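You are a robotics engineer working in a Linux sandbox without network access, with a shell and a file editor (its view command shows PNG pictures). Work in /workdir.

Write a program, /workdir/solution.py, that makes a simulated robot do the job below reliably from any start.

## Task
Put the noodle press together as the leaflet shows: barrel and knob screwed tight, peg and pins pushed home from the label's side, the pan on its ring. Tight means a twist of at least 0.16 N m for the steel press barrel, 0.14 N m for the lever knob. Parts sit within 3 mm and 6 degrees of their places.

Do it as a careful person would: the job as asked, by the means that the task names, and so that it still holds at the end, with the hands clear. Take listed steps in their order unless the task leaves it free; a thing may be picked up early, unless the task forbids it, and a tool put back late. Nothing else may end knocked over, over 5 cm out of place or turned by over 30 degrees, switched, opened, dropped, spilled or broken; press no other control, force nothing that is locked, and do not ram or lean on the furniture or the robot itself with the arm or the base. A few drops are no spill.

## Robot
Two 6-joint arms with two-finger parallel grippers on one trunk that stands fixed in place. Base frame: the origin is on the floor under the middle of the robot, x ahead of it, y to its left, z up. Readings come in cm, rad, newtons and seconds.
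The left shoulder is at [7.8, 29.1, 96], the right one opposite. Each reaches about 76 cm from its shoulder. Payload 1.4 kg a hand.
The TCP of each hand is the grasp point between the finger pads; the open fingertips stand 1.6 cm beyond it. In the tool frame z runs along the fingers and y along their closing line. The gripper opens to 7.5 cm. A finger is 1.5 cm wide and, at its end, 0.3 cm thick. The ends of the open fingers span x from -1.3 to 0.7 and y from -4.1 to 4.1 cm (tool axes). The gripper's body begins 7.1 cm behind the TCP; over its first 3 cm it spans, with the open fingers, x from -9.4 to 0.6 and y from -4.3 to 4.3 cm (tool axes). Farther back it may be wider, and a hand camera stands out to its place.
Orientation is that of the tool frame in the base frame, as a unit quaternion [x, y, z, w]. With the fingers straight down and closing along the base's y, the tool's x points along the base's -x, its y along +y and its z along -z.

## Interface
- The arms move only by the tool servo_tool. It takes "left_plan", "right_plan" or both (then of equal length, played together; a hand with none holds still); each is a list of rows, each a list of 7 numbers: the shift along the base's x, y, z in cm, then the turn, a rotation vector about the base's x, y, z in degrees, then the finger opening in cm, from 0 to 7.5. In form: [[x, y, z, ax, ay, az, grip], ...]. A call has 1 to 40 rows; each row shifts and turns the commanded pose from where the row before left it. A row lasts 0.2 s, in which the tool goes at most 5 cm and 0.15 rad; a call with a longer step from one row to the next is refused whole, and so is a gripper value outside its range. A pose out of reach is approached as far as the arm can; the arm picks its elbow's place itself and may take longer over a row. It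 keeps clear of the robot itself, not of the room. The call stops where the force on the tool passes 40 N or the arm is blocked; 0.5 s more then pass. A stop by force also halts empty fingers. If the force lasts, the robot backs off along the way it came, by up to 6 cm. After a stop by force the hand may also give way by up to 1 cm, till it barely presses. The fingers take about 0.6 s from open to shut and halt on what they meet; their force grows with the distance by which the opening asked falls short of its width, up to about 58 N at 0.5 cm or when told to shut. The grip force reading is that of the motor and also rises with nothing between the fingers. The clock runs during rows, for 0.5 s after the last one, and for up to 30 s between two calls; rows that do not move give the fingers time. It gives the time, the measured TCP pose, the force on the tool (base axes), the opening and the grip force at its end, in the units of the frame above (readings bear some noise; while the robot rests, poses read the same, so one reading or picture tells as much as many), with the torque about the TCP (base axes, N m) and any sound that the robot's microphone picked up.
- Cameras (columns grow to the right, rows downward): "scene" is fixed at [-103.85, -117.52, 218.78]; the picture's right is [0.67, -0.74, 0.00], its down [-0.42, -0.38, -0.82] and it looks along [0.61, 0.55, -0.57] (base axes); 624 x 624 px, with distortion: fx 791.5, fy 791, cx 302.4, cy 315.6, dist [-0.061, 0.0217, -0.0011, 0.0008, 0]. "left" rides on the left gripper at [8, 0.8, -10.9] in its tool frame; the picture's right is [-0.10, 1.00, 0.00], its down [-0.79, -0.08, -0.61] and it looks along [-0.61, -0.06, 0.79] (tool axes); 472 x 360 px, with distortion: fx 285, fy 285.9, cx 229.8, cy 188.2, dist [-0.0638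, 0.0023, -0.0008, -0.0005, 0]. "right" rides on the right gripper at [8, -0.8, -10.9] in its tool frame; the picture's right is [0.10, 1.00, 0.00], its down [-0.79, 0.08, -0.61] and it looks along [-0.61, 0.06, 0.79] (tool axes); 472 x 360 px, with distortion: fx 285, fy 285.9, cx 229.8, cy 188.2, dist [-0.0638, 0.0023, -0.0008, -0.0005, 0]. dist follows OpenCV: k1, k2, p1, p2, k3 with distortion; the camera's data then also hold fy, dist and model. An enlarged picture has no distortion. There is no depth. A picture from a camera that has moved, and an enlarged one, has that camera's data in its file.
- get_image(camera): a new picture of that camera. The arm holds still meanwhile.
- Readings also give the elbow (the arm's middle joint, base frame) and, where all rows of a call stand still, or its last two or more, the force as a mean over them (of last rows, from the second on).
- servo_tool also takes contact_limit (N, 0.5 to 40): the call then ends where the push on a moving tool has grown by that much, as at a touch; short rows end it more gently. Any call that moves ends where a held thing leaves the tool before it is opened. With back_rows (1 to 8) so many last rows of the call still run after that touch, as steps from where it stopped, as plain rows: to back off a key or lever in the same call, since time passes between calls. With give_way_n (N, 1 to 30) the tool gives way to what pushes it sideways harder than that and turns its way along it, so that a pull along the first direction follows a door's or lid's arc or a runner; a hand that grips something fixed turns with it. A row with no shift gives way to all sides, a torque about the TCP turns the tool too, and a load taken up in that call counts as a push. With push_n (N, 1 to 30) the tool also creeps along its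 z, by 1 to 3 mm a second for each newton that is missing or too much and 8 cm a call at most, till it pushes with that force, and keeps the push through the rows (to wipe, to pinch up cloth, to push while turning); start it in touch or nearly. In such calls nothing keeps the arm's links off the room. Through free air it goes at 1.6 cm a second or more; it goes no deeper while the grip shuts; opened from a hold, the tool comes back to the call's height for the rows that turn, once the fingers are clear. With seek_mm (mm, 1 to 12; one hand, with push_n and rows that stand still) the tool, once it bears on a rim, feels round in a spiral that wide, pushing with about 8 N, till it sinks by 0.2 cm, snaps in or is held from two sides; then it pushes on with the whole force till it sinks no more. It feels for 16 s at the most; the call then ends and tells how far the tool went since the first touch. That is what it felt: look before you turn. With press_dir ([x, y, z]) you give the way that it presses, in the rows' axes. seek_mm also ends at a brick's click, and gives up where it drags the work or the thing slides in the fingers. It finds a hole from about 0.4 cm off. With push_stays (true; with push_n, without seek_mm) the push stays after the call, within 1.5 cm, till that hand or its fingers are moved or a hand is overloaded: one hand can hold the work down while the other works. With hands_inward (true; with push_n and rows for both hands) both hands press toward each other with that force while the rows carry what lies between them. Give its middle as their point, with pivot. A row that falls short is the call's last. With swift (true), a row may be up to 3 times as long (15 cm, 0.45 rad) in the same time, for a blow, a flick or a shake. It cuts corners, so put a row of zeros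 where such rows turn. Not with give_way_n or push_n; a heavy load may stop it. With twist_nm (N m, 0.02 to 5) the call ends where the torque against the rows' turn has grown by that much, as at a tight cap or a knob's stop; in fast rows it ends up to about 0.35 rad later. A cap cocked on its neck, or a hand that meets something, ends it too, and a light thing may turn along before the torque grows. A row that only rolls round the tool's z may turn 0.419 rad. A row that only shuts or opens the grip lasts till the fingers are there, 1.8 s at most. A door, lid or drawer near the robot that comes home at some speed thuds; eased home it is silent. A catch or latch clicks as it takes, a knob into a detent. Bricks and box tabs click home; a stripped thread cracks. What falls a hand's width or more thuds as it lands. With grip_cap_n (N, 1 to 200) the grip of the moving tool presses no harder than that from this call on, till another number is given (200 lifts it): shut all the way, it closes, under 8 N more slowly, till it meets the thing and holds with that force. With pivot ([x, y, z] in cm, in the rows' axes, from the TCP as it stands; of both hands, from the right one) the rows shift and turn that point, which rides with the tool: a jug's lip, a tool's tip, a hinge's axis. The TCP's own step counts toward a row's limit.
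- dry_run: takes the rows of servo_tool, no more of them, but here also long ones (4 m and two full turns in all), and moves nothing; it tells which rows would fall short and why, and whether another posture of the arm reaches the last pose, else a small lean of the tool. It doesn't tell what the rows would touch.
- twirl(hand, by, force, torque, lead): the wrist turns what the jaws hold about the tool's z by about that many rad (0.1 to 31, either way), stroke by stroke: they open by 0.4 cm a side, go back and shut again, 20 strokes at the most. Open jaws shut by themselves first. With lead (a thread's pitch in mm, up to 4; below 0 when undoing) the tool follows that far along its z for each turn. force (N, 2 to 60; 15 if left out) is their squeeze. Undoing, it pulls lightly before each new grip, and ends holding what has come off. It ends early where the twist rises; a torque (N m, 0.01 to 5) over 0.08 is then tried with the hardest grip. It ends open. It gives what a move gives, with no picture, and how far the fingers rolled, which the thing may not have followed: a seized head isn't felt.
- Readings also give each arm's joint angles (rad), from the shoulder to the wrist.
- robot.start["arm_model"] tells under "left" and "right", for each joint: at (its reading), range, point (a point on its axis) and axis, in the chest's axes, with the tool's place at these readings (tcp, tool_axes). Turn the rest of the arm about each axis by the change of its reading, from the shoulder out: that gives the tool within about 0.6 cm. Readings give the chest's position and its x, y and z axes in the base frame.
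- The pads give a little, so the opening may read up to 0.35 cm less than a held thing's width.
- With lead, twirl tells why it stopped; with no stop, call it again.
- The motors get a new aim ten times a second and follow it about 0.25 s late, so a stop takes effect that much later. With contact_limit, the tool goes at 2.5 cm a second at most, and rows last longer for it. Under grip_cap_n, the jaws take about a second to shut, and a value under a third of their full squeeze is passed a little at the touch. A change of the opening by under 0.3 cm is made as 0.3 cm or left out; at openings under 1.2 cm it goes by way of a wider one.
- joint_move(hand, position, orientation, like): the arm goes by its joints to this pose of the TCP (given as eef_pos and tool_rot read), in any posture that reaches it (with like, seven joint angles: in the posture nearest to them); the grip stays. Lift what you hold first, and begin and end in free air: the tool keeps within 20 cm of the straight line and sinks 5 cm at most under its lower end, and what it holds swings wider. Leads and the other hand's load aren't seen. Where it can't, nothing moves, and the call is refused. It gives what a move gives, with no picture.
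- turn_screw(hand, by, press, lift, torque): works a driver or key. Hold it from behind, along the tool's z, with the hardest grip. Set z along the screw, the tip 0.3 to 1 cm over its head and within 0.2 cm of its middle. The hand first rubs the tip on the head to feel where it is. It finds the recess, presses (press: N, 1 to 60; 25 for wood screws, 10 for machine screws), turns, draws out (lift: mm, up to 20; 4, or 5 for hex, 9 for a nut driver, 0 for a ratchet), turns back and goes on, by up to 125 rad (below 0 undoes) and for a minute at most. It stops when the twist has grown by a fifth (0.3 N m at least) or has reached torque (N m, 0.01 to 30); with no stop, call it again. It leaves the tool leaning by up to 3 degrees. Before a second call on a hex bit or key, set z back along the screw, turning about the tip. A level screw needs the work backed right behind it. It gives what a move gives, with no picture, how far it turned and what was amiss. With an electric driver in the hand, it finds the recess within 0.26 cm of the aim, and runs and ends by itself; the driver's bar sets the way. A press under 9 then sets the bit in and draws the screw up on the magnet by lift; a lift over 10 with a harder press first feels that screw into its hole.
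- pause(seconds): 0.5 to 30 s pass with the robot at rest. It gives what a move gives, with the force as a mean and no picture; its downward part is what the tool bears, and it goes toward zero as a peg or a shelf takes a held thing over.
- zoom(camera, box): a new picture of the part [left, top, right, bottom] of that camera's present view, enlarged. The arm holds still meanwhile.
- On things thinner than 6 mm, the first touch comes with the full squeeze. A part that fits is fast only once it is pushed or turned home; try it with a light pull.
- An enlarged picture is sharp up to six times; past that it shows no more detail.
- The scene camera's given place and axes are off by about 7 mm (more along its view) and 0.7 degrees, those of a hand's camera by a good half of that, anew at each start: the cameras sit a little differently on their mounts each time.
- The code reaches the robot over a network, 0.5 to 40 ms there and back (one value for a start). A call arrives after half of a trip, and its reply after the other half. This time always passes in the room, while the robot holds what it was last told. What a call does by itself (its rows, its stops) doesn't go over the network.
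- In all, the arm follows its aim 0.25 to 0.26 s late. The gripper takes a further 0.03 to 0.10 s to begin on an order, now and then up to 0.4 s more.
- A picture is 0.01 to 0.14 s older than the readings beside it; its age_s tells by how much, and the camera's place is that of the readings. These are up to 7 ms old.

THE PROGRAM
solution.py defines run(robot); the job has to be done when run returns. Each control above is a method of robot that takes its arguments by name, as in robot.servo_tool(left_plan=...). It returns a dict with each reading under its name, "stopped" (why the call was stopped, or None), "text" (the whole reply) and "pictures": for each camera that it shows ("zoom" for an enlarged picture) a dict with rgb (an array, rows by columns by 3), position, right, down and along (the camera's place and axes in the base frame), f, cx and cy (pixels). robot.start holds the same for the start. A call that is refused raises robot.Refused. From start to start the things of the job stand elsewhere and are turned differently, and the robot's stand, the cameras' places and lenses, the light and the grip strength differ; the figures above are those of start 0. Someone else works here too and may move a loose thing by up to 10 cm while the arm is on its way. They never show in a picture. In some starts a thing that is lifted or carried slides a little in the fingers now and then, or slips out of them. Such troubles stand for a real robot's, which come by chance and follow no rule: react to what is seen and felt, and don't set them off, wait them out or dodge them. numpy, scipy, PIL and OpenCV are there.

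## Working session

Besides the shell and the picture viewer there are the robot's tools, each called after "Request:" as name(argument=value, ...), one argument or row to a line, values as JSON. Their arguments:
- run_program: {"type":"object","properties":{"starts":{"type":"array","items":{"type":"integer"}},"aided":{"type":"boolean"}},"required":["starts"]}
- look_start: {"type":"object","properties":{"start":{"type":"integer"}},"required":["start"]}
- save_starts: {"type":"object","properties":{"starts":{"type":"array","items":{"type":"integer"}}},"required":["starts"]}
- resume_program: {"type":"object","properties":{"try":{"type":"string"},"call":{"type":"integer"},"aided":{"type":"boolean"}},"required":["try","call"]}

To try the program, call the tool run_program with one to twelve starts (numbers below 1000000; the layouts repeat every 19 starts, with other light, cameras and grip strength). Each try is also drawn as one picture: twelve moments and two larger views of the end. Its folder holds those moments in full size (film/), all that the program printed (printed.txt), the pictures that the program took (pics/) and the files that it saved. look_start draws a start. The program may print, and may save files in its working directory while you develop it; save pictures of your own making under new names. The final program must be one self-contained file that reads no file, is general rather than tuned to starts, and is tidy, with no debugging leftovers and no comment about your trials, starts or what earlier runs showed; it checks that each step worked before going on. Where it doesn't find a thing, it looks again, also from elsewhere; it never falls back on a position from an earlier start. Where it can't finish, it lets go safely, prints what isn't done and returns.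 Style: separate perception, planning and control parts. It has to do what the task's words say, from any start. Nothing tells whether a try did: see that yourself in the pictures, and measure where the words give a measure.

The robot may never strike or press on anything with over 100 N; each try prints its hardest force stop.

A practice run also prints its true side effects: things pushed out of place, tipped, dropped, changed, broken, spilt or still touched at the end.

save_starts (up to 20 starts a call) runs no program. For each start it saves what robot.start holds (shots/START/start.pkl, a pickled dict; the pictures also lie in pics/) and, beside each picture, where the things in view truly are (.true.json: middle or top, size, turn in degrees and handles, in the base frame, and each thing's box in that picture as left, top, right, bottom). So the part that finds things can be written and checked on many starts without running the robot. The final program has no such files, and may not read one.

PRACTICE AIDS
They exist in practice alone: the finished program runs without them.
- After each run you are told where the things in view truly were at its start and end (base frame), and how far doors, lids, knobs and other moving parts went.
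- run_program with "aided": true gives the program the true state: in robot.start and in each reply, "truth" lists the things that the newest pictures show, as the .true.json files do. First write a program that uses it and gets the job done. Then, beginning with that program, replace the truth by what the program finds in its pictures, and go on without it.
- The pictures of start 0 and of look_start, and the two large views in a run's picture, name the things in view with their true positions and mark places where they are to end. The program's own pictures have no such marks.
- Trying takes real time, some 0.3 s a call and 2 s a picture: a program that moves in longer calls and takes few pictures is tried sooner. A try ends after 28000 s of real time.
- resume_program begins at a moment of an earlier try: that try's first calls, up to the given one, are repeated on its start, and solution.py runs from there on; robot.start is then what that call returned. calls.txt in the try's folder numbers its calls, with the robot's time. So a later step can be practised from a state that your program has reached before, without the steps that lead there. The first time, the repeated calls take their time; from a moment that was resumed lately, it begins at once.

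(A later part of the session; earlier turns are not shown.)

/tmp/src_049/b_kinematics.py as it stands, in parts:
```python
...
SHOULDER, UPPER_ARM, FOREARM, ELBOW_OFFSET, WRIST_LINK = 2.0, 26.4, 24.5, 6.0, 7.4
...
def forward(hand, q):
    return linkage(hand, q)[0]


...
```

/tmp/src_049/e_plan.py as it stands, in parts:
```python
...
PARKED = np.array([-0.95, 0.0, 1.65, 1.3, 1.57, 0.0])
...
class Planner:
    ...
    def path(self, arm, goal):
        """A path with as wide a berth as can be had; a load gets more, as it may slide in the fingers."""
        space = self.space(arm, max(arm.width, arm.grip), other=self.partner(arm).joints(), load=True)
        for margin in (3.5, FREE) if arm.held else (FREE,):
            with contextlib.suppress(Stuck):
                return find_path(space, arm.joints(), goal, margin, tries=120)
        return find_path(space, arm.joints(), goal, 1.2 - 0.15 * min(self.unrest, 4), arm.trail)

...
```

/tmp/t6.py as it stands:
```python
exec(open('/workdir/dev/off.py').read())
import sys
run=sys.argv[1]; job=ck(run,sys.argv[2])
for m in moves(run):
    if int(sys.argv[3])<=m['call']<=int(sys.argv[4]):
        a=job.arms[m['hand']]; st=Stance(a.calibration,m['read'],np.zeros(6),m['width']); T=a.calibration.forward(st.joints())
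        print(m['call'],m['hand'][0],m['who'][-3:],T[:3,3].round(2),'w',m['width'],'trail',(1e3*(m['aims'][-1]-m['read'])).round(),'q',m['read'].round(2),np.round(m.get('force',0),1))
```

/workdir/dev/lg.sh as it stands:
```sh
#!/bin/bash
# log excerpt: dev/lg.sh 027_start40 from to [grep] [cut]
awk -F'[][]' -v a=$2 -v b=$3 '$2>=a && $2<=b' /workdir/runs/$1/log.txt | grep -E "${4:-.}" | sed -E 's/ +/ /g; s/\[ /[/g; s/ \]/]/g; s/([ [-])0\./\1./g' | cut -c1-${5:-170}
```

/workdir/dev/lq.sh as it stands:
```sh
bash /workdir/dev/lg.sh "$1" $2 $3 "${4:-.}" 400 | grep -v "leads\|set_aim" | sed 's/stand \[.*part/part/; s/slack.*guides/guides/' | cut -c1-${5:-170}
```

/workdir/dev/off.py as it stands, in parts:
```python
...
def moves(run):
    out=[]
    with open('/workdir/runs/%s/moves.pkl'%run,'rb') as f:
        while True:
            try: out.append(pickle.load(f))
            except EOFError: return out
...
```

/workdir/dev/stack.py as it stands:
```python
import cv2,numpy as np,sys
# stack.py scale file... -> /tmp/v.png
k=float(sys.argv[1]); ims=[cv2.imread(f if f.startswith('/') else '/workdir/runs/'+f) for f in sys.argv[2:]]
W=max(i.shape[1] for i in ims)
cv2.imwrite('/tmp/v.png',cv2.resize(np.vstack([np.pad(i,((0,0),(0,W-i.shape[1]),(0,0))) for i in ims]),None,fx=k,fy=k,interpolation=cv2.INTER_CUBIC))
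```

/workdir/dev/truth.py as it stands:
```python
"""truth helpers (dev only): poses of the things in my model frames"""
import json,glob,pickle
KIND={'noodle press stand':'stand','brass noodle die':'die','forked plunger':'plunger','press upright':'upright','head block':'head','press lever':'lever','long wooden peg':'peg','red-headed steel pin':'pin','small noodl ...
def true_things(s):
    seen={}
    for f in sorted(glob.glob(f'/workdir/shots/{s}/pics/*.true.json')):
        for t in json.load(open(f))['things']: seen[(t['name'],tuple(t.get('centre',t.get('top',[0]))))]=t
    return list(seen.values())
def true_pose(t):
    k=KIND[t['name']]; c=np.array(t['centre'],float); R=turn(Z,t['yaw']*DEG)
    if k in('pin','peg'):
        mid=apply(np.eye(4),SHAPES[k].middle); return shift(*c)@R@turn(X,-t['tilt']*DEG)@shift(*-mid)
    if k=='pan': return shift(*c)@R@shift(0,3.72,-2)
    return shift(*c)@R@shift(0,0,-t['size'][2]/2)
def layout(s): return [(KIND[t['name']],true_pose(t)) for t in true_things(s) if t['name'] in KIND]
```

```bash
cd /workdir && cp -r src /tmp/src_050; bash dev/lq.sh 050_start135 380 530 | grep -vE "feel|push|set_aim" | cut -c1-190 | head -70
```

```text
[382] inserted plunger True True short by .07
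[389] measure [(0.71, 893), (0.64, 798)] part [-.03 .03 -.05 . . .] guides [. . .]
[389] inspect plunger .64 [-.03 .01 .02] [.21 .09 .02]
[389] CHECKPOINT plunger real 754 s
[389] fetch first upright left 1.45 [-.64 . -.77] eye 90
[393] refind upright .78 152 [.14 -.1 .02 -.01]
[393] paint upright .96 4648 .78
[399] closing False [.13 -.1 .36]
[400] grip upright left 1.56 [.13 -.12 .36 . -. -.01]
[401] line up first upright .62
[407] hold upright .79 .24 [-.02 .11 -.05 -.02 . -.01] down [.64 -.04 .77]
[407] measure [(0.7, 885), (0.8, 1078)] part [.03 . .05 -. . -.] guides [. . .]
[424] measure [(0.69, 1746), (0.76, 2158)] part [.02 -.01 -.07 . -. .] guides [. . .]
[432] miss [-.01 .04 -.01] [-.45 -.58 -.43] line [.21 -.15 -.97] 1 1.35
[437] stirred .69 [-. . 2.31]
[441] inserted first upright True True short by -.11
[448] measure [(0.73, 815), (0.77, 1006)] part [-. -.03 .02 . -. .] guides [. . .]
[448] inspect first upright .77 [-.03 -.04 .02] [.04 -.19 .28]
[448] CHECKPOINT first upright real 835 s
[448] relay upright right [45. 5. .47] 3.57 .0
[451] refind upright .77 170 [.23 .03 . -.02]
[451] paint upright .91 4910 .77
[456] closing False [-.11 .08 -.07]
[457] grip upright right 1.56 [-.1 .01 -.08 . .01 -.01]
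[460] hold upright .76 .29 [.03 . -.09 -. -.02 .] down [.51 -. .86]
[466] refind upright .75 160 [-.22 -.21 -.08 .01]
[466] paint upright .92 4903 .75
[466] fetch second upright left 1.82 [.5 . -.87] eye 90
[469] refind upright .83 198 [.05 .03 . .01]
[469] paint upright .89 3805 .83
[473] closing False [-.1 .06 .09]
[474] grip upright left 1.53 [-.08 .1 .08 .01 . .]
[475] line up second upright .75
[476] !! ['left hand out of reach, approached as far as the arm can: row 22 (row 22: joint 4 at its end (1 is at the shoulder); short by .8 cm and .017 rad)'] None
[476] TROUBLE the left arm has not arrived
[477] !! ['left hand out of reach, approached as far as the arm can: row 1 (row 1: joint 4 at its end (1 is at the shoulder); short by 1.9 cm and .052 rad)'] None
[477] search ['stand'] 3
[477] TROUBLE no room for the left arm
[478] search ['stand'] 3
[478] TROUBLE no room for the left arm
[479] search ['stand'] 3
[479] TROUBLE no room for the left arm
[480] search ['stand'] 3
[480] TROUBLE no room for the left arm
[481] search ['stand'] 3
[481] TROUBLE no room for the left arm
[482] search ['stand'] 3
[482] TROUBLE no room for the left arm
[483] search ['stand'] 3
[483] TROUBLE no room for the left arm
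[484] search ['stand'] 3
[484] TROUBLE no room for the left arm
[485] search ['stand'] 3
[485] TROUBLE no room for the left arm
[485] Traceback (most recent call last):
[486] search ['stand'] 3
[486] TROUBLE no room for the left arm
[487] search ['stand'] 3
[487] TROUBLE no room for the left arm
[490] !! ['heard: thud'] stopped in row 26 (left hand): the held thing left the tool; the commanded pose is now the measured one
[490] TROUBLE stopped in row 26 (left hand): the held thing left the tool; the commanded pose is now the measured one
[491] search ['upright'] 3
[523] found [('barrel', array([37.23, 21.09, -2.72]), np.float64(1.0)), ('upright', array([53.53, 3.72, -2.42]), np.float64(-.0))]
```

```bash
cd /workdir && grep -E "CHECKPOINT|TROUBLE|GIVEN" runs/050_start144/log.txt | cut -c1-120 | head -30
```

```text
[72] CHECKPOINT cal real 241 s
[130] CHECKPOINT stand real 328 s
[162] CHECKPOINT die real 371 s
[285] CHECKPOINT barrel real 633 s
[340] CHECKPOINT plunger real 717 s
[405] CHECKPOINT first upright real 815 s
[458] CHECKPOINT second upright real 895 s
[558] CHECKPOINT peg real 1052 s
[610] CHECKPOINT lever real 1143 s
[713] CHECKPOINT pivot pin real 1308 s
[810] CHECKPOINT fork pin real 1487 s
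[815] CHECKPOINT pivot pin again9 real 1494 s
[869] CHECKPOINT head block real 1595 s
[1053] CHECKPOINT knob real 2288 s
[1058] CHECKPOINT fork pin again12 real 2293 s
[1070] TROUBLE the pivot pin is not in the press
[1204] GIVEN UP ['pin']
[1204] TROUBLE can't find the pin
[1330] GIVEN UP ['pin']
[1330] TROUBLE can't find the pin
[1455] GIVEN UP ['pin']
[1455] TROUBLE can't find the pin
[1582] GIVEN UP ['pin']
[1582] TROUBLE can't find the pin
[1711] GIVEN UP ['pin']
[1711] TROUBLE can't find the pin
[1837] GIVEN UP ['pin']
[1837] TROUBLE can't find the pin
[1964] GIVEN UP ['pin']
[1964] TROUBLE can't find the pin
```

```bash
cd /workdir && bash dev/lq.sh 050_start144 1053 1071 | cut -c1-190; ls runs/050_start144 | grep -E "fit_10[567]"; python3 dev/stack.py 1 $(cd runs; ls 050_start144/fit_10{6,7}*_*.jpg | head -3)
```

```text
[1053] measure [(0.67, 419), (0.77, 784), (0.82, 291)] part [-.07 -.01 . .01 .01 -.01] guides [-.04 -.02 -.02]
[1053] inspect knob .82 [-.06 -.03 .] [.54 .45 -.]
[1053] CHECKPOINT knob real 2288 s
[1058] measure [(0.73, 642), (0.73, 308), (0.73, 143)] part [-.04 .03 -.07 .02 -. -.01] guides [-.02 -.01 -.01]
[1058] inspect fork pin .73 [-.04 .03 -.07] [1.27 -. -.3]
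[1058] CHECKPOINT fork pin again12 real 2293 s
[1063] measure [(0.7, 447), (0.78, 196), (0.0, 0)] part [. . . . . .] guides [-.03 .02 .02]
[1063] inspect pivot pin .0 [. . .] [. . .]
[1067] measure [(0.7, 601), (0.8, 337), (0.0, 0)] part [. . . . . .] guides [-.02 .01 .01]
[1067] inspect pivot pin .0 [. . .] [. . .]
[1070] measure [(0.69, 714), (0.78, 390), (0.0, 0)] part [. . . . . .] guides [-.01 .02 .03]
[1070] inspect pivot pin .0 [. . .] [. . .]
[1070] TROUBLE the pivot pin is not in the press
[1071] search ['pin'] 3
fit_1053_knob.jpg
fit_1058_pin.jpg
fit_1063_pin.jpg
fit_1067_pin.jpg
fit_1070_pin.jpg
```

View /tmp/v.png

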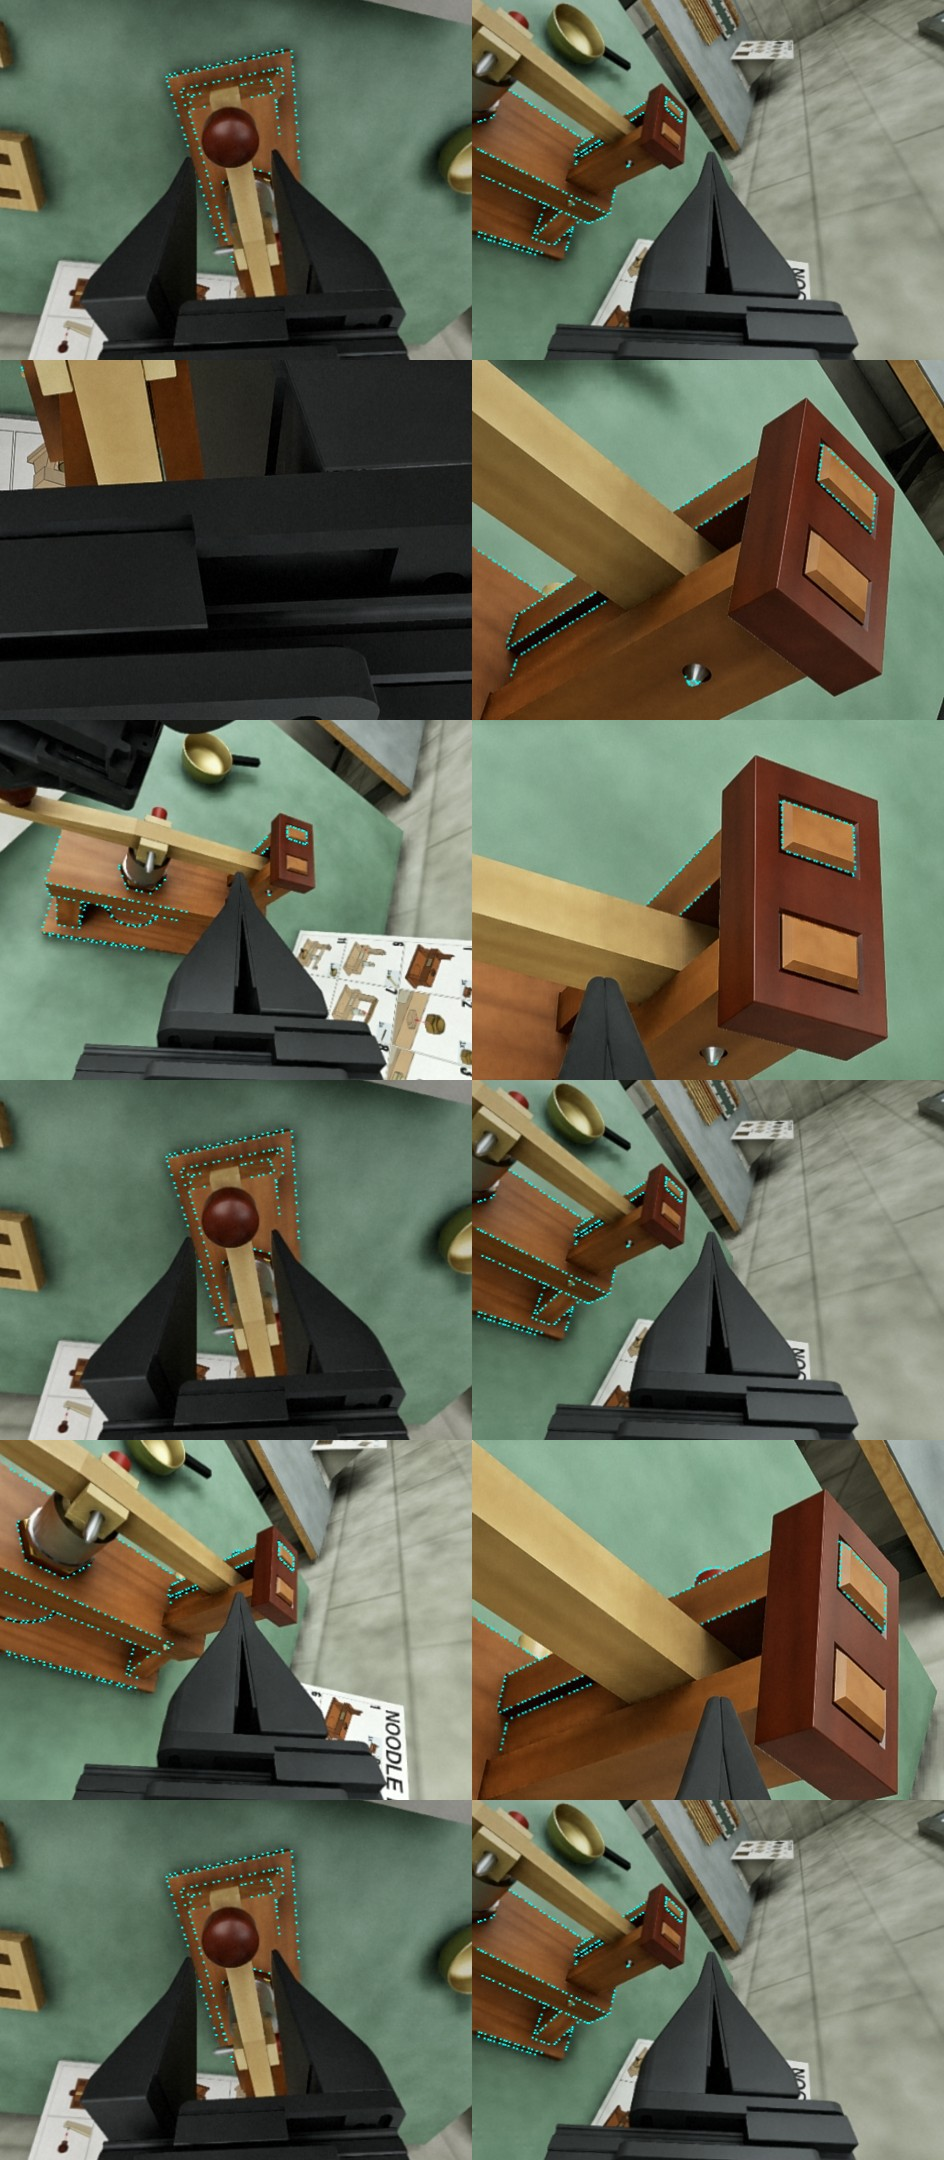

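```bash
cd /workdir && python3 /tmp/t6.py 050_start135 first_upright 474 491 | cut -c1-190 | grep -v " r \[" | awk 'NR<6 || NR>13'; sed -n 1,120p src/e_plan.py
```

```text
474 l ['grip', 'close_on', 'set_grip'] [44.87  4.61 90.72] w 1.53 trail [-2. -1. -6.  6. -1.  1.] q [0.66 0.62 1.31 0.99 2.02 1.16] [-0.3  0.4  0. ]
475 l ['pick', 'glide', 'follow'] [44.78  4.69 94.08] w 1.53 trail [ -1. -32. -22.  10.  -0.   2.] q [0.66 0.61 1.18 1.13 2.02 1.16] [-1.7  1.3 -3.9]
476 l ['go', 'travel', 'follow'] [ 21.08  33.22 134.08] w 1.51 trail [-385.  821.  377. -367. -506.  -10.] q [ 0.4  -0.52  0.95  1.42  2.23  0.49] [ 1.3 -1.3  0.4]
477 l ['persist', 'recover', 'relax'] [ 20.82  33.69 134.24] w 1.51 trail [-20.   3.  18. -34. -41.  -3.] q [ 0.41 -0.52  0.93  1.43  2.27  0.48] [ 0.8 -0.9 -6.2]
478 l ['persist', 'recover', 'relax'] [ 20.4   34.29 134.46] w 1.51 trail [ 10.   1.  27. -37. -15.   4.] q [ 0.39 -0.52  0.91  1.45  2.28  0.47] [ 0.2 -0.6 -5. ]
487 l ['persist', 'recover', 'relax'] [ 17.49  37.59 139.36] w 1.51 trail [ -4.  -2.  18. -18. -12.  13.] q [ 0.3  -0.37  0.51  1.54  2.34  0.34] [ 0.1  0.  -1.6]
488 l ['persist', 'recover', 'relax'] [ 17.22  37.92 139.94] w 1.51 trail [-10. -19.  66. -35. -23.  10.] q [ 0.3  -0.35  0.45  1.55  2.35  0.32] [-0.1 -1.9 -3.2]
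490 l ['go', 'travel', 'follow'] [47.67  2.02 94.04] w 0.0 trail [  5.  26.  13. -23. -20.  10.] q [0.63 0.63 1.18 0.88 1.77 0.47] [0.8 0.3 2.1]
491 l ['persist', 'recover', 'relax'] [47.82  2.11 94.09] w 0.0 trail [-2.  0.  1. -5. -5. -4.] q [0.63 0.63 1.18 0.87 1.77 0.47] [-1.4  0.7 -0.4]


# ======================================================================================
# Planning 1: clearance and paths
# ======================================================================================

TRUNK = (Shape().box(-12, 17, -46, 46, 76, 86, edges=False).box(-8, 5, -6, 6, 60, 150, edges=False)
         .box(0, 12.5, 24, 36, 85, 97, edges=False).box(0, 12.5, -36, -24, 85, 97, edges=False)
         .box(-9, 12, -13, 13, 142, 162, edges=False))
FINE, FREE = 0.1, 2.0
ROOM = 0.07


class Stuck(Exception):
    """A step that did not work out."""


class Halted(Stuck):
    """A move that the robot ended early."""


class Space:
    """The clearance of one arm, and of what it carries, from everything else."""

    def __init__(self, arm, solids, other, width, load=None):
        self.hand, self.calibration, self.other, self.width = arm.hand, arm.calibration, other, width
        self.solids = [(shape, inv(pose), apply(pose, shape.middle), pad) for shape, pose, pad in solids]
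        self.riding = hand_balls(width)
        self.riding[-len(HAND_BALLS):, 3] += 0.4
        self.outer = len(self.riding) - 2
        if load is not None:
            self.riding = np.vstack([self.riding, np.c_[load, np.zeros(len(load))]])

    def joints(self, tools):
        return self.calibration.inverse(tools)

    def room(self, q):
        return joint_room(q - self.calibration.offsets.value)

    def gaps(self, q, bench=True):
        """The least gap for each set of joint angles; gaps over 4 cm count as 4."""
        flat = np.reshape(q, (-1, 6))
        gaps = [self._gaps(flat[i:i + 400], bench) for i in range(0, len(flat), 400)]
        return np.concatenate(gaps + [np.zeros(0)]).reshape(np.shape(q)[:-1])

    def _gaps(self, q, bench):
        centres, radii = self.calibration.balls(q, self.riding)
        riders = len(self.riding)
        own = norm(centres[:, self.outer:riders, None] - centres[:, None, riders + 3:]) - radii[riders + 3:]
        least = np.minimum((own - radii[self.outer:riders, None]).min((1, 2)) + 1.0, 4.0)
        centres, radii = centres[:, :-3], radii[:-3] + 0.8 * (np.arange(len(radii) - 3) >= riders)
        gaps = centres[..., 2] - radii - BENCH if bench else np.full(centres.shape[:2], 4.0)
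        squares = (centres ** 2).sum(-1)
        for shape, back, middle, pad in self.solids:
            near = squares - 2 * centres @ middle + middle @ middle < (shape.radius + radii + pad + 4) ** 2
            if near.any():
                found = shape.distance(apply(back, centres[near])) - radii[np.nonzero(near)[1]] - pad
                gaps[near] = np.minimum(gaps[near], found)
        if self.other is not None:
            balls, sizes = self.other
            apart = np.sqrt(np.maximum(squares[..., None] - 2 * centres @ balls.T + (balls ** 2).sum(1), 0))
            gaps = np.minimum(gaps, (apart - sizes).min(-1) - radii - 0.6)
        return np.minimum(gaps.min(1), least)


def straight(a, b, step=0.035):
    return np.linspace(a, b, 2 + int(np.abs(b - a).max() / step))


def find_path(space, start, goal, margin=FREE, trail=(), tries=500):
    """Corner points of a free path in joint space: two trees grow till they meet.

    Their first branches lead up, back, and along the trail by which the arm came."""
    ends = np.array([start, goal])
    end_gaps, end_room = space.gaps(ends) - 0.15, np.minimum(space.room(ends), 0.03) - 1e-6

    def free_part(a, b):
        q = straight(a, b)
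        away = np.abs(q[:, None] - ends).max(-1)
        need = np.minimum((end_gaps + 7 * np.maximum(away - 0.04, 0)).min(1), margin)
        bad = (space.gaps(q) < need) | (space.room(q) < end_room.min())
        return q[:bad.argmax()] if bad.any() else q

    def is_free(a, b):
        return len(free_part(a, b)) == len(straight(a, b))

    if not end_gaps[1] > -0.5:
        raise Stuck("no room for the %s arm" % space.hand)
    if is_free(start, goal):
        return [start, goal]
    random = np.random.default_rng(1)
    trees = [[[start]], [[goal]]]
    for tree, end in zip(trees, ends):
        tool = space.calibration.forward(end)
        ways = [[moved(tool, d * way) for d in (3, 6, 10, 14, 18)] for way in (Z, -tool[:3, 2], (Z - tool[:3, 2]) / 2)]
        for lead in (*space.joints(np.array(ways)), trail[::-1]):
            branch = [end]
            for q in lead:
                if np.isnan(q).any() or not is_free(branch[-1], q):
                    break
                branch = branch + [q]
                tree.append(branch)
    for i in range(tries):
        near, far = (tree[random.integers(len(tree))][-1] for tree in trees[::1 - 2 * (i % 2)])
        target = near + random.uniform(-0.2, 0.6) * (far - near)
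        target = target + (0, -0.2, -0.1, 0.1, 0, 0) + random.normal(size=6) * (0.08 + 0.08 * (i // 2 % 7))
        target = np.clip(target, JOINT_LOW + 0.15, JOINT_HIGH - 0.15)
        for tree in trees[::1 - 2 * (i % 2)]:
            branch = min(tree, key=lambda b: norm(b[-1] - target))
            part = free_part(branch[-1], target)
            if len(part) < 3:
                break
            target = part[-1]
            tree.append(branch + [target])
        if norm(trees[0][-1][-1] - trees[1][-1][-1]) < 1e-9:
            path = trees[0][-1] + trees[1][-1][-2::-1]
            for _ in range(2):
                dense = [start] + [q for a, b in zip(path, path[1:]) for q in np.linspace(a, b, 4)[1:]]
                path, at = [start], 0
                while at < len(dense) - 1:
```

```bash
cd /workdir && grep -n "PARKED" src/*.py | head; awk '/^class Planner/,/def grasps/' src/e_plan.py; awk '/^class Room/,0' src/d_room.py
```

```text
src/e_plan.py:307:PARKED = np.array([-0.95, 0.0, 1.65, 1.3, 1.57, 0.0])
src/e_plan.py:311:    return np.abs(arm.joints() - PARKED).max() < 0.1
src/e_plan.py:377:        centres, radii = partner.calibration.balls(np.reshape(PARKED if other is None else other, (-1, 6)), riding)
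src/e_plan.py:414:        screens = [partner.calibration.balls(at, hand_balls(partner.width)) for at in ([PARKED] if other is None else other[:2])]
src/g_job.py:47:            self.rig.travel(other, self.planner.path(other, PARKED))
src/g_job.py:53:            self.go(arm, PARKED)
src/g_job.py:69:        self.rig.travel(arm, find_path(known, arm.joints(), q[costs.argmin()] if len(q) else PARKED))
class Planner:
    def __init__(self, room, arms):
        self.room, self.arms = room, arms
        self.random = np.random.default_rng(0)
        self.known_grasps = {}
        self.unrest = 0.0

    def partner(self, arm):
        return self.arms[HANDS[1 - HANDS.index(arm.hand)]]

    def space(self, arm, width, but=(), other=None, load=False, unseen=True):
        """The other arm is taken to be at the given joint angles; if there are none, parked."""
        partner = self.partner(arm)
        riding = hand_balls(partner.width)
        if partner.held:
            skin = apply(partner.held.local(), partner.held.shape.skin)
            riding = np.vstack([riding, np.c_[skin, np.full(len(skin), 0.5)]])
        centres, radii = partner.calibration.balls(np.reshape(PARKED if other is None else other, (-1, 6)), riding)
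        balls = centres.reshape(-1, 3), np.tile(radii, len(centres))
        carried = apply(arm.held.local(), arm.held.shape.skin) if load and arm.held else None
        unknown = self.room.unknown() if unseen else []
        return Space(arm, self.room.solids(but) + [(TRUNK, np.eye(4), 0.0)] + unknown, balls, width, carried)

    def path(self, arm, goal):
        """A path with as wide a berth as can be had; a load gets more, as it may slide in the fingers."""
        space = self.space(arm, max(arm.width, arm.grip), other=self.partner(arm).joints(), load=True)
        for margin in (3.5, FREE) if arm.held else (FREE,):
            with contextlib.suppress(Stuck):
                return find_path(space, arm.joints(), goal, margin, tries=120)
        return find_path(space, arm.joints(), goal, 1.2 - 0.15 * min(self.unrest, 4), arm.trail)

    def can_shut(self, arm, width):
        """Whether the fingers meet nothing as they close to some width."""
        gaps = [self.space(arm, w, unseen=False).gaps(arm.joints()) for w in np.linspace(arm.width, width, 5)]
        return min(gaps) > min(gaps[0] - 0.05, 0.8)

    def view(self, arm, points, distances=(15, 30), shun=(), but=(), other=None, lowest=12, roam=False):
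        """Joint angles from which the arm's camera sees the points, across the shunned directions."""
        n, target = 8000, points.mean(0)
        rise, side = self.random.uniform(lowest, 80, n) * DEG, self.random.uniform(0, 2 * np.pi, n)
        out = np.c_[np.cos(rise) * np.cos(side), np.cos(rise) * np.sin(side), np.sin(rise)]
        distance = self.random.uniform(*distances, n)
        bearing = self.random.uniform((-0.25, -0.36, 1), (0.25, -0.2, 1), (n, 3))
        cameras = np.tile(np.eye(4), (n, 1, 1))
        cameras[:, :3, :3] = basis(-out, self.random.normal(size=(n, 3))) @ np.swapaxes(basis(bearing, X), 1, 2)
        cameras[:, :3, 3] = target + distance[:, None] * out
        space = self.space(arm, arm.width, other=other)
        q = space.joints(cameras @ inv(arm.camera))
        costs = distance / 30 + 0.25 * np.abs(q - arm.joints()).max(1) + sum(1.5 * (out @ u) ** 2 for u in shun)
        if roam:
            costs -= 0.6 * np.minimum(np.abs(q - arm.joints())[:, 3:], 1.3).sum(1)
        order = np.flatnonzero(space.room(q) > 0.1)
        solids = [(b.shape, b.pose()) for b in self.room.bodies if b not in but and not isinstance(b.carrier, Arm)]
        partner = self.partner(arm)
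        screens = [partner.calibration.balls(at, hand_balls(partner.width)) for at in ([PARKED] if other is None else other[:2])]
        for point in points:
            eyes = cameras[order, :3, 3] + 1.2 * self.random.normal(size=(3, len(order), 3))
            costs[order] += 6 / len(points) * hidden_from(point, eyes.reshape(-1, 3), solids, screens).reshape(3, -1).mean(0)
        order = order[np.argsort(costs[order])]
        for batch in np.array_split(order, len(order) // 100 + 1):
            free = batch[space.gaps(q[batch]) > FREE + 0.4]
            if len(free):
                return q[free[0]]
        raise Stuck("no view for the %s camera" % arm.hand)

    def survey(self, arm, points, count):
        """Joint angles of views that together show points on the bench from several sides."""
        space = self.space(arm, 0)
        q = self.random.uniform((-0.7, -0.6, 0.6, -1.3, 0.6, -1.7), (1.2, 1.0, 2.3, 1.4, 2.5, 1.7), (40000, 6))
        cameras = arm.calibration.forward(q) @ arm.camera
        q = q[(cameras[:, 2, 2] < -0.6) & (cameras[:, 2, 3] > BENCH + 24) & (cameras[:, 2, 3] < BENCH + 52)][:2500]
        q = q[space.gaps(q) > FREE + 0.4][:700]
        cameras = arm.calibration.forward(q) @ arm.camera
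        rays = points - cameras[:, None, :3, 3]
        ranges = norm(rays)
        rays /= ranges[..., None]
        u, v, w = np.moveaxis(rays @ cameras[:, :3, :3], -1, 0)
        worth = (np.abs(u) < 0.74 * w) & (v > -0.58 * w) & (v < 0.3 * w) & (np.abs(u) > 0.7 * (v + 0.16 * w))
        worth = worth * np.clip(45 / ranges, 0, 1) ** 2 * np.clip(-2.5 * rays[..., 2] - 0.9, 0, 1)
        chosen, novelty = [], np.ones(worth.shape)
        for _ in range(count):
            i = (worth * novelty).sum(1).argmax()
            novelty *= 1 - worth[i] * (0.45 + 0.55 * np.exp(-norm(rays - rays[i]) ** 2 / 0.15))
            chosen.append(q[i])
        tour = [arm.joints()]
        while chosen:
            tour.append(chosen.pop(int(norm(np.array(chosen) - tour[-1]).argmin())))
        return tour[1:]

    def grasps(self, kind, pose, bold=False):
class Room:
    """The things whose places are known, and the kinds of those that are missing."""

    def __init__(self):
        self.bodies, self.seated, self.stand = [], {}, None
        self.missing, self.last_seen = list(INVENTORY), []
        self.obstacles, self.top = [], True
        self.bench = self.off_bench = np.zeros((0, 2))

    def loose(self):
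        return [b for b in self.bodies if b.carrier is None and b is not self.stand and b.kind not in FIXTURES]

    def solids(self, but=()):
        """Shapes, poses and extra berths of all that stands still."""
        found = list(self.obstacles)
        for body in self.bodies:
            if body not in but and (body.carrier is None or body.carrier is self.stand):
                free = body.carrier is None and body is not self.stand
                found.append((body.shape, body.pose(), free * (0.6 if body.kind == "upright" else 0.2)))
        return found

    def unknown(self):
        """The solids that missing things may lie within."""
        found = [(UNSEEN, np.eye(4), 0.0)] if self.missing else []
        if "stand" in self.missing and self.seated:
            found.append((UNSEEN_PRESS, self.stand.pose(), 0.0))
        return found

    def map_bench(self, top):
        """Take over the cells of the bench's top; a wall may stand behind its far edge."""
        cells = np.argwhere(np.ones(CELLS, bool)[::3, ::3]) * 3
        inside, rim = (cv2.morphologyEx(top.astype(np.uint8), op, np.ones((7, 7)))[tuple(cells.T)] > 0
                       for op in (cv2.MORPH_ERODE, cv2.MORPH_GRADIENT))
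        self.top, self.bench, self.off_bench = top, CORNER + CELL * cells[inside], CORNER + CELL * cells[rim]
        self.obstacles = [(WALL, shift(self.bench[:, 0].max(), 0, 0), 0.0)]

    def lose(self, body):
        if body is not self.stand:
            self.bodies.remove(body)
        elif "stand" in self.missing:
            return
        self.last_seen.append(body.middle())
        self.missing.append(body.kind)

    def check(self, pictures):
        """Give up the belief in things on the bench whose places show the bare bench."""
        for body in [b for b in self.bodies if b.carrier is None and b.kind not in self.missing]:
            paint, bare, counts = colour_agreement(pictures, body, self.bodies)
            if body is self.stand and sum(counts) > 12000 and bare > 0.15:
                self.lose(body)
            elif sum(counts) > 150 and bare > paint + 0.15:
                stand_on_bench(body, body.pose(), on_top(0.5, 3))
                if fit([p for p, count in zip(pictures, counts) if count > 30], [body], self.bodies)[body][0] < 0.42:
                    self.lose(body)

    def seek(self, pictures, upset):
        """Look for the missing things and give those found. Upset ones may lie on any side, also on the stand's base."""
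        if "stand" in self.missing:
            others = [b for b in self.bodies if b.carrier is None and b is not self.stand]
            found = Finder(pictures, others, self.top).find("stand", [np.eye(4)], 3)
            if found is None:
                return []
            stand_on_bench(self.stand, found.pose(), on_top(0.3, 2))
            self.missing.remove("stand")
        finder, known = Finder(pictures, self.bodies, self.top), len(self.bodies)
        for kind in sorted(self.missing, key=INVENTORY.index):
            rests = [moved(rest, height * Z) for height in (0.0, 1.6) for rest in rest_poses(kind)]
            found = finder.find(kind, rests, lean=2.5) if upset and kind not in FIXTURES else finder.find(kind, rests[:1])
            if found is not None:
                finder.accept(found)
                self.bodies.append(found)
                self.missing.remove(kind)
        if not self.missing:
            self.last_seen = []
        return self.bodies[known:]
```

```bash
cd /workdir && cat > /tmp/t9.py <<'EOF'
exec(open('/workdir/dev/off.py').read())
import collections
def out(q):
    p=np.cumsum(q[...,1:4],-1); return SHOULDER+UPPER_ARM*np.sin(p[...,0])+FOREARM*np.sin(p[...,1])-ELBOW_OFFSET*np.cos(p[...,1])+WRIST_LINK*np.sin(p[...,2])
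print('parked',out(PARKED),forward('left',PARKED)[:3,3])
mins=[];ends=[]
for d in sorted(_g.glob('/workdir/runs/0[45][079]_start*')):
    if not os.path.exists(d+'/moves.pkl') or '/040' in d: continue
    for m in moves(os.path.basename(d)):
        if 'travel' in m['who']: mins.append(out(m['aims']).min()); ends.append(out(m['aims'][-1]))
print(len(mins),np.histogram(mins,[-50,0,3,6,9,12,15,20,100])[0],np.histogram(ends,[-50,0,3,6,9,12,15,20,100])[0])
EOF
python3 /tmp/t9.py; grep -h "out of reach" runs/04[4-9]*/log.txt runs/050*/log.txt | cut -c1-170 | head; grep -hE "measure .*\(0.0, [0-9]+\)\]" runs/04[4-9]*/log.txt runs/050*/log.txt | wc -l;  grep -E "inspect .* 0\.([012]|3[0-5])" runs/04[4-9]*/log.txt runs/050*/log.txt | grep -E "inspect [a-z' ]+ 0\.[0-3]" | cut -c1-70
```

```text
parked 28.307046120433014 [ 21.81  52.08 102.01]
6070 [   3    0    4    6   36  103  433 5485] [   0    0    2    3    5   61  217 5782]
[743] !! ["left hand out of reach, approached as far as the arm can: row 3 (row 3: the arm would meet the robot's body; short by 0.5 cm and 0.0 rad)"] None
[476] !! ['left hand out of reach, approached as far as the arm can: row 22 (row 22: joint 4 at its end (1 is at the shoulder); short by 0.8 cm and 0.017 rad)'] None
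[477] !! ['left hand out of reach, approached as far as the arm can: row 1 (row 1: joint 4 at its end (1 is at the shoulder); short by 1.9 cm and 0.052 rad)'] None
8
runs/047_start109/log.txt:[1109] inspect pivot pin 0.0 [0. 0. 0.] [0. 
runs/047_start114/log.txt:[1047] inspect pivot pin 0.0 [0. 0. 0.] [0. 
runs/049_start119/log.txt:[1033] inspect pivot pin 0.0 [0. 0. 0.] [0. 
runs/049_start121/log.txt:[1300] inspect pivot pin 0.0 [0. 0. 0.] [0. 
runs/050_start136/log.txt:[1271] inspect pivot pin 0.0 [0. 0. 0.] [0. 
runs/050_start144/log.txt:[1063] inspect pivot pin 0.0 [0. 0. 0.] [0. 
runs/050_start144/log.txt:[1067] inspect pivot pin 0.0 [0. 0. 0.] [0. 
runs/050_start144/log.txt:[1070] inspect pivot pin 0.0 [0. 0. 0.] [0. 
```

```bash
cd /workdir && cat dev/fakeall.sh; cat dev/fake.py; grep -n "^UNSEEN" -A1 src/*.py; grep -l "would meet the robot" runs/04[4-9]*/log.txt runs/050*/log.txt; sed -n 1,60p dev/hooks.py
```

```text
cd /workdir; python3 dev/fakejob.py 0 1 2 3 4 5 6 7 8 > /tmp/fa.txt 2>&1 & timeout 570 python3 dev/fakejob.py 9 10 11 12 13 14 15 16 17 18 > /tmp/fb.txt 2>&1; wait; cat /tmp/fa.txt /tmp/fb.txt | tr -s ' ' | cut -c1-220
"""offline stand-in for the robot: ideal motion, no pictures; perception is patched out"""
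class FakeRobot:
    Refused=RuntimeError
    def __init__(s,start):
        s.start=start; s.T={h:frame(Rotation.from_quat(start[h+'_tool_rot']).as_matrix(),start[h+'_eef_pos']) for h in HANDS}; s.w={h:7.5 for h in HANDS}; s.time=0; s.hold={}; s.calls=0; s.pics=0
    def reply(s):
        r=dict(stopped=None,text='')
        for h in HANDS:
            T=s.T[h]; q=inverse(h,T); assert np.isfinite(q).all()
            r.update({h+'_tool_rot':Rotation.from_matrix(T[:3,:3]).as_quat(),h+'_eef_pos':T[:3,3].copy(),h+'_grip_width':s.w[h],h+'_torque':np.zeros(3),h+'_contact_force':np.zeros(3),h+'_joint angles':np.insert(q,2,0)})
        return r
    def servo_tool(s,**k):
        s.calls+=1
        for h in HANDS:
            rows=k.get(h+'_plan',[]); assert len(rows)<=40
            for r in rows:
                assert norm(np.array(r[:3]))<=5 and norm(np.array(r[3:6]))*DEG<=.15 and 0<=r[6]<=7.5,r
                T=s.T[h]; s.T[h]=frame(cv2.Rodrigues(np.array(r[3:6])*DEG)[0]@T[:3,:3],T[:3,3]+r[:3]); s.w[h]=max(r[6],s.hold.get(h,0))
        s.time+=.5+.2*max(len(k.get(h+'_plan',[])) for h in HANDS)
        return s.reply()
    def joint_move(s,hand,position,orientation,like):
        s.calls+=1; s.T[hand]=frame(Rotation.from_quat(orientation).as_matrix(),position); return s.reply()
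Job.look=lambda s,*a:None
Job.measure=lambda s,*a:0.9
Job.feel_in=lambda s,*a:True
def fake_job(s,start=None):
    global DEAD_BAND,WEIGHTS
    DEAD_BAND=np.full(6,1e-6); WEIGHTS={}
    robot=FakeRobot(pickle.load(open(f'/workdir/shots/{s}/start.pkl','rb'))); job=Job(robot); truth_room(job,true_things(s),0)
    def pic(*a,**k): robot.pics+=1
    job.rig.picture=pic; grip=job.close_on; let=job.let_go
    def g(t): robot.hold[t.arm.hand]=t.width; grip(t)
    def l(arm,*a,**k): let(arm,*a,**k); robot.hold[arm.hand]=0
    job.close_on=g; job.let_go=l
    return robot,job
def fit(pictures,targets,bodies,*a,**k): return {b:(.9,100) for b in targets}
Arm.learn=lambda s,b:None
Arm.yield_to=lambda s,*a,**k:np.zeros(6)
def colour_agreement(p,b,o): return 1.0,0.0,[200]
src/d_room.py:12:UNSEEN = (Shape().box(0, 100, -100, 100, 60, 95.5, edges=False).box(64, 100, -100, 100, 60, 103, edges=False)
src/d_room.py-13-          .box(74, 100, -100, 100, 60, 180, edges=False))
src/d_room.py:14:UNSEEN_PRESS = Shape().box(-23, 6, -15, 15, 0, 26, edges=False)
src/d_room.py-15-WALL = Shape().box(0, 30, -120, 120, 60, 200, edges=False)
runs/047_start106/log.txt
# ---- dev hooks
import pickle, time, json, traceback, os
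np.set_printoptions(precision=2, suppress=True, linewidth=200)
exec(open('/workdir/dev/truth.py').read())
DEV=dict(n=0,calls=0,t0=time.time(),truth={})
def say(*w):
    with open(DEV.get('log','log.txt'),'a') as f: print('[%d]'%DEV['calls'],*[(round(x,2) if isinstance(x,float) else x) for x in w],file=f)
def draw(pic,bodies,im=None,col=(0,255,255),k=1,others=None):
    im=cv2.resize(pic.rgb,None,fx=k,fy=k,interpolation=cv2.INTER_CUBIC) if im is None else im
    for b in bodies:
        v=pic.view_of(b); P,n=outline(pic,b.shape,v,[o for o in (others or bodies) if o is not b],300)
        for u in pic.project(apply(v,P)): cv2.circle(im,tuple(np.round(((u+.5)*k-.5)*16).astype(int)),8,col,-1,cv2.LINE_AA,4)
    return im
_fit=fit
def sheet(pictures,targets,bodies):
    ims=[cv2.resize(draw(p,targets,others=bodies),(472,360)) for p in pictures[:4]]
    if len(ims)==3: ims.append(0*ims[0])
    return np.hstack(ims) if len(ims)<3 else np.vstack([np.hstack(ims[:2]),np.hstack(ims[2:])])
def fit(pictures,targets,bodies,*a,**k):
    r=_fit(pictures,targets,bodies,*a,**k)
    if not pictures or __import__('sys')._getframe(1).f_code.co_name in('find','fit_held','fit_jointly'): return r
    cv2.imwrite('fit_%04d_%s.jpg'%(DEV['calls'],targets[-1].kind),sheet(pictures,targets,bodies)[...,::-1],[1,90])
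    return r
_joint=fit_jointly
def fit_jointly(pictures,targets,bodies,also):
    r=_joint(pictures,targets,bodies,also)
    if pictures and DEV.get('log')!='/dev/stdout': cv2.imwrite('fit_%04d_%s.jpg'%(DEV['calls'],targets[-1].kind),sheet(pictures,targets,bodies)[...,::-1],[1,90])
    return r
class Spy:
    def __init__(s,robot): s._r=robot; s.start=robot.start; s.Refused=robot.Refused
    def __getattr__(s,name):
        f=getattr(s._r,name)
        def g(**k):
            DEV['calls']+=1; r=f(**k); DEV['last']=r; DEV['time']=r.get('time',DEV.get('time',0))
            snd=[l for l in r['text'].split('\n') if any(w in l.lower() for w in('sound','heard','microph','reach'))]
            if snd or r.get('stopped'): say('!!',snd,r.get('stopped'))
            return r
        return g
def truth_room(job,things,noise=1.0):
    rng=np.random.default_rng(0); room=job.room; room.bodies.clear(); room.missing=[]
    for t in things:
        if t['name'] not in KIND: continue
        b=Body(KIND[t['name']],np.eye(4),np.ones(6)); stand_on_bench(b,moved(true_pose(t),noise*np.r_[rng.normal(size=2)*.2,0]),on_top(.3,2)); room.bodies.append(b)
        if b.kind=='stand': room.stand=b
    g=np.array([(x,y) for x in np.arange(10,90,1.5) for y in np.arange(-60,90,1.5)]); ins=(g[:,0]>21)&(g[:,0]<73)&(g[:,1]>-42)&(g[:,1]<72)
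    room.bench,room.off_bench=g[ins],g[~ins]
class _P(pickle.Pickler):
    def persistent_id(s,o):
        if isinstance(o,Spy): return 'robot'
        if isinstance(o,type) and o.__name__ in globals() and globals()[o.__name__] is o and o.__module__==Job.__module__: return 'class:'+o.__name__
        for k,v in SHAPES.items():
            if o is v: return 'shape:'+k
    def reducer_override(s,o):
        if type(o).__module__==Job.__module__ and not isinstance(o,type): return object.__new__,(type(o),),({**o.__dict__,'_tones':None,'_paints':None} if isinstance(o,Picture) else o.__dict__)
        return NotImplemented
def checkpoint(job,name):
    job.planner.known_grasps={}
    with open('ck_%s.pkl'%name.replace(' ','_'),'wb') as f: _P(f).dump((DEV['calls'],job))
    say('CHECKPOINT',name,'real %.0f s'%(time.time()-DEV['t0']))
def restore(robot,path):
```

```bash
cd /workdir && cat dev/fakejob.py; python3 /tmp/t6.py 047_start106 lever 741 747 | cut -c1-120
```

```text
import sys,time
exec(open('/workdir/dev/off.py').read()); exec(open('/workdir/dev/fake.py').read())
LOG=[]
def say(*w):
    if w[0] in('relay','handover','pull','fetch','TROUBLE','line up'): LOG.append(w)
def fit_held(p,b,bs): return .9
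Room.check=lambda s,p:None
def checkpoint(*a): pass
Job.screw=lambda s,arm,step:s.rig.glide(arm,s.way(arm,step)[0][-1]) or True
def _in(s,arm,step,firm=0):
    if step.kind in DRIVEN: s.back_up(arm,step)
    s.rig.glide(arm,s.way(arm,step)[0][-1])
    if step.kind in DRIVEN: o=s.rig.other(arm); s.rig.glide(o,moved(o.tool(),4*s.room.stand.pose()[:3,:3]@step.inward))
    return True
Job.push_in=Job.drive=_in
class Pic:
    def __init__(s): pass
for s in map(int,sys.argv[1:]):
    robot,job=fake_job(s%19); LOG.clear(); t0=time.time(); rng=np.random.default_rng(s)
    for a in job.arms.values(): a.calibration.offsets.value=rng.normal(size=6).clip(-2,2)*np.array([.6,.6,.7,2.1,1.5,1.8])*DEG
    job.rig.note(robot.reply())
    try:
        for step in SEQUENCE:
            again=step.name in job.done
            job.persist(job.install,step,tries=3)
            if os.environ.get('MEND') or again: job.done.discard(step.name); job.persist(job.install,step,tries=3)
        job.stand_back()
        res='OK'
    except Exception as e: res='FAIL %s %r'%(step.name,e)+('' if isinstance(e,Stuck) else traceback.format_exc())
    if res!='OK':
        job.rig.robot=None; del job.rig.picture,job.close_on,job.let_go; job.planner.known_grasps={}; _P(open('/tmp/fail_%d.pkl'%s,'wb')).dump((0,job))
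    print(s,res,'%.0fs'%(time.time()-t0),'calls',robot.calls,'sim %.0f'%robot.time,' '.join('%s%s%s'%(w[1][:4],'!' if w[-1] else '','?' if w[-2]>25 else '') if w[0]=='relay' else 'PULL-'+w[1] if w[0]=='pull' else '[%s]'%w[1] if w[0]=='TROUBLE' else ('|' if w[1][-3:] not in('pin','peg') else '|%.1f/%d'%(w[4][1],w[-1])) if w[0]=='fetch' else '' for w in LOG).replace('  ',' '),flush=True)
742 l ['close_on', 'glide', 'follow'] [ 20.37 -10.14  78.26] w 3.77 trail [  6.  24.  11. -11. -16.   9.] q [ 1.14  0.95
743 l ['close_on', 'glide', 'follow'] [ 19.81 -10.28  76.89] w 3.77 trail [ 13.  42.  19. -40. -18.  17.] q [ 1.15  0.97
744 l ['close_on', 'settle', 'follow'] [ 19.55 -10.11  76.34] w 3.77 trail [  7.  26.  31. -59. -22.  20.] q [ 1.15  0.9
745 l ['close_on', 'settle', 'follow'] [ 19.55 -10.1   76.34] w 3.77 trail [  7.  25.  43. -75. -27.  23.] q [ 1.15  0.9
746 l ['close_on', 'settle', 'follow'] [ 19.55 -10.1   76.34] w 3.77 trail [  6.  25.  55. -87. -33.  28.] q [ 1.15  0.9
747 l ['grip', 'close_on', 'set_grip'] [ 19.48 -10.09  76.15] w 1.44 trail [  7.  25.  46. -75. -27.  25.] q [ 1.15  0.9
```

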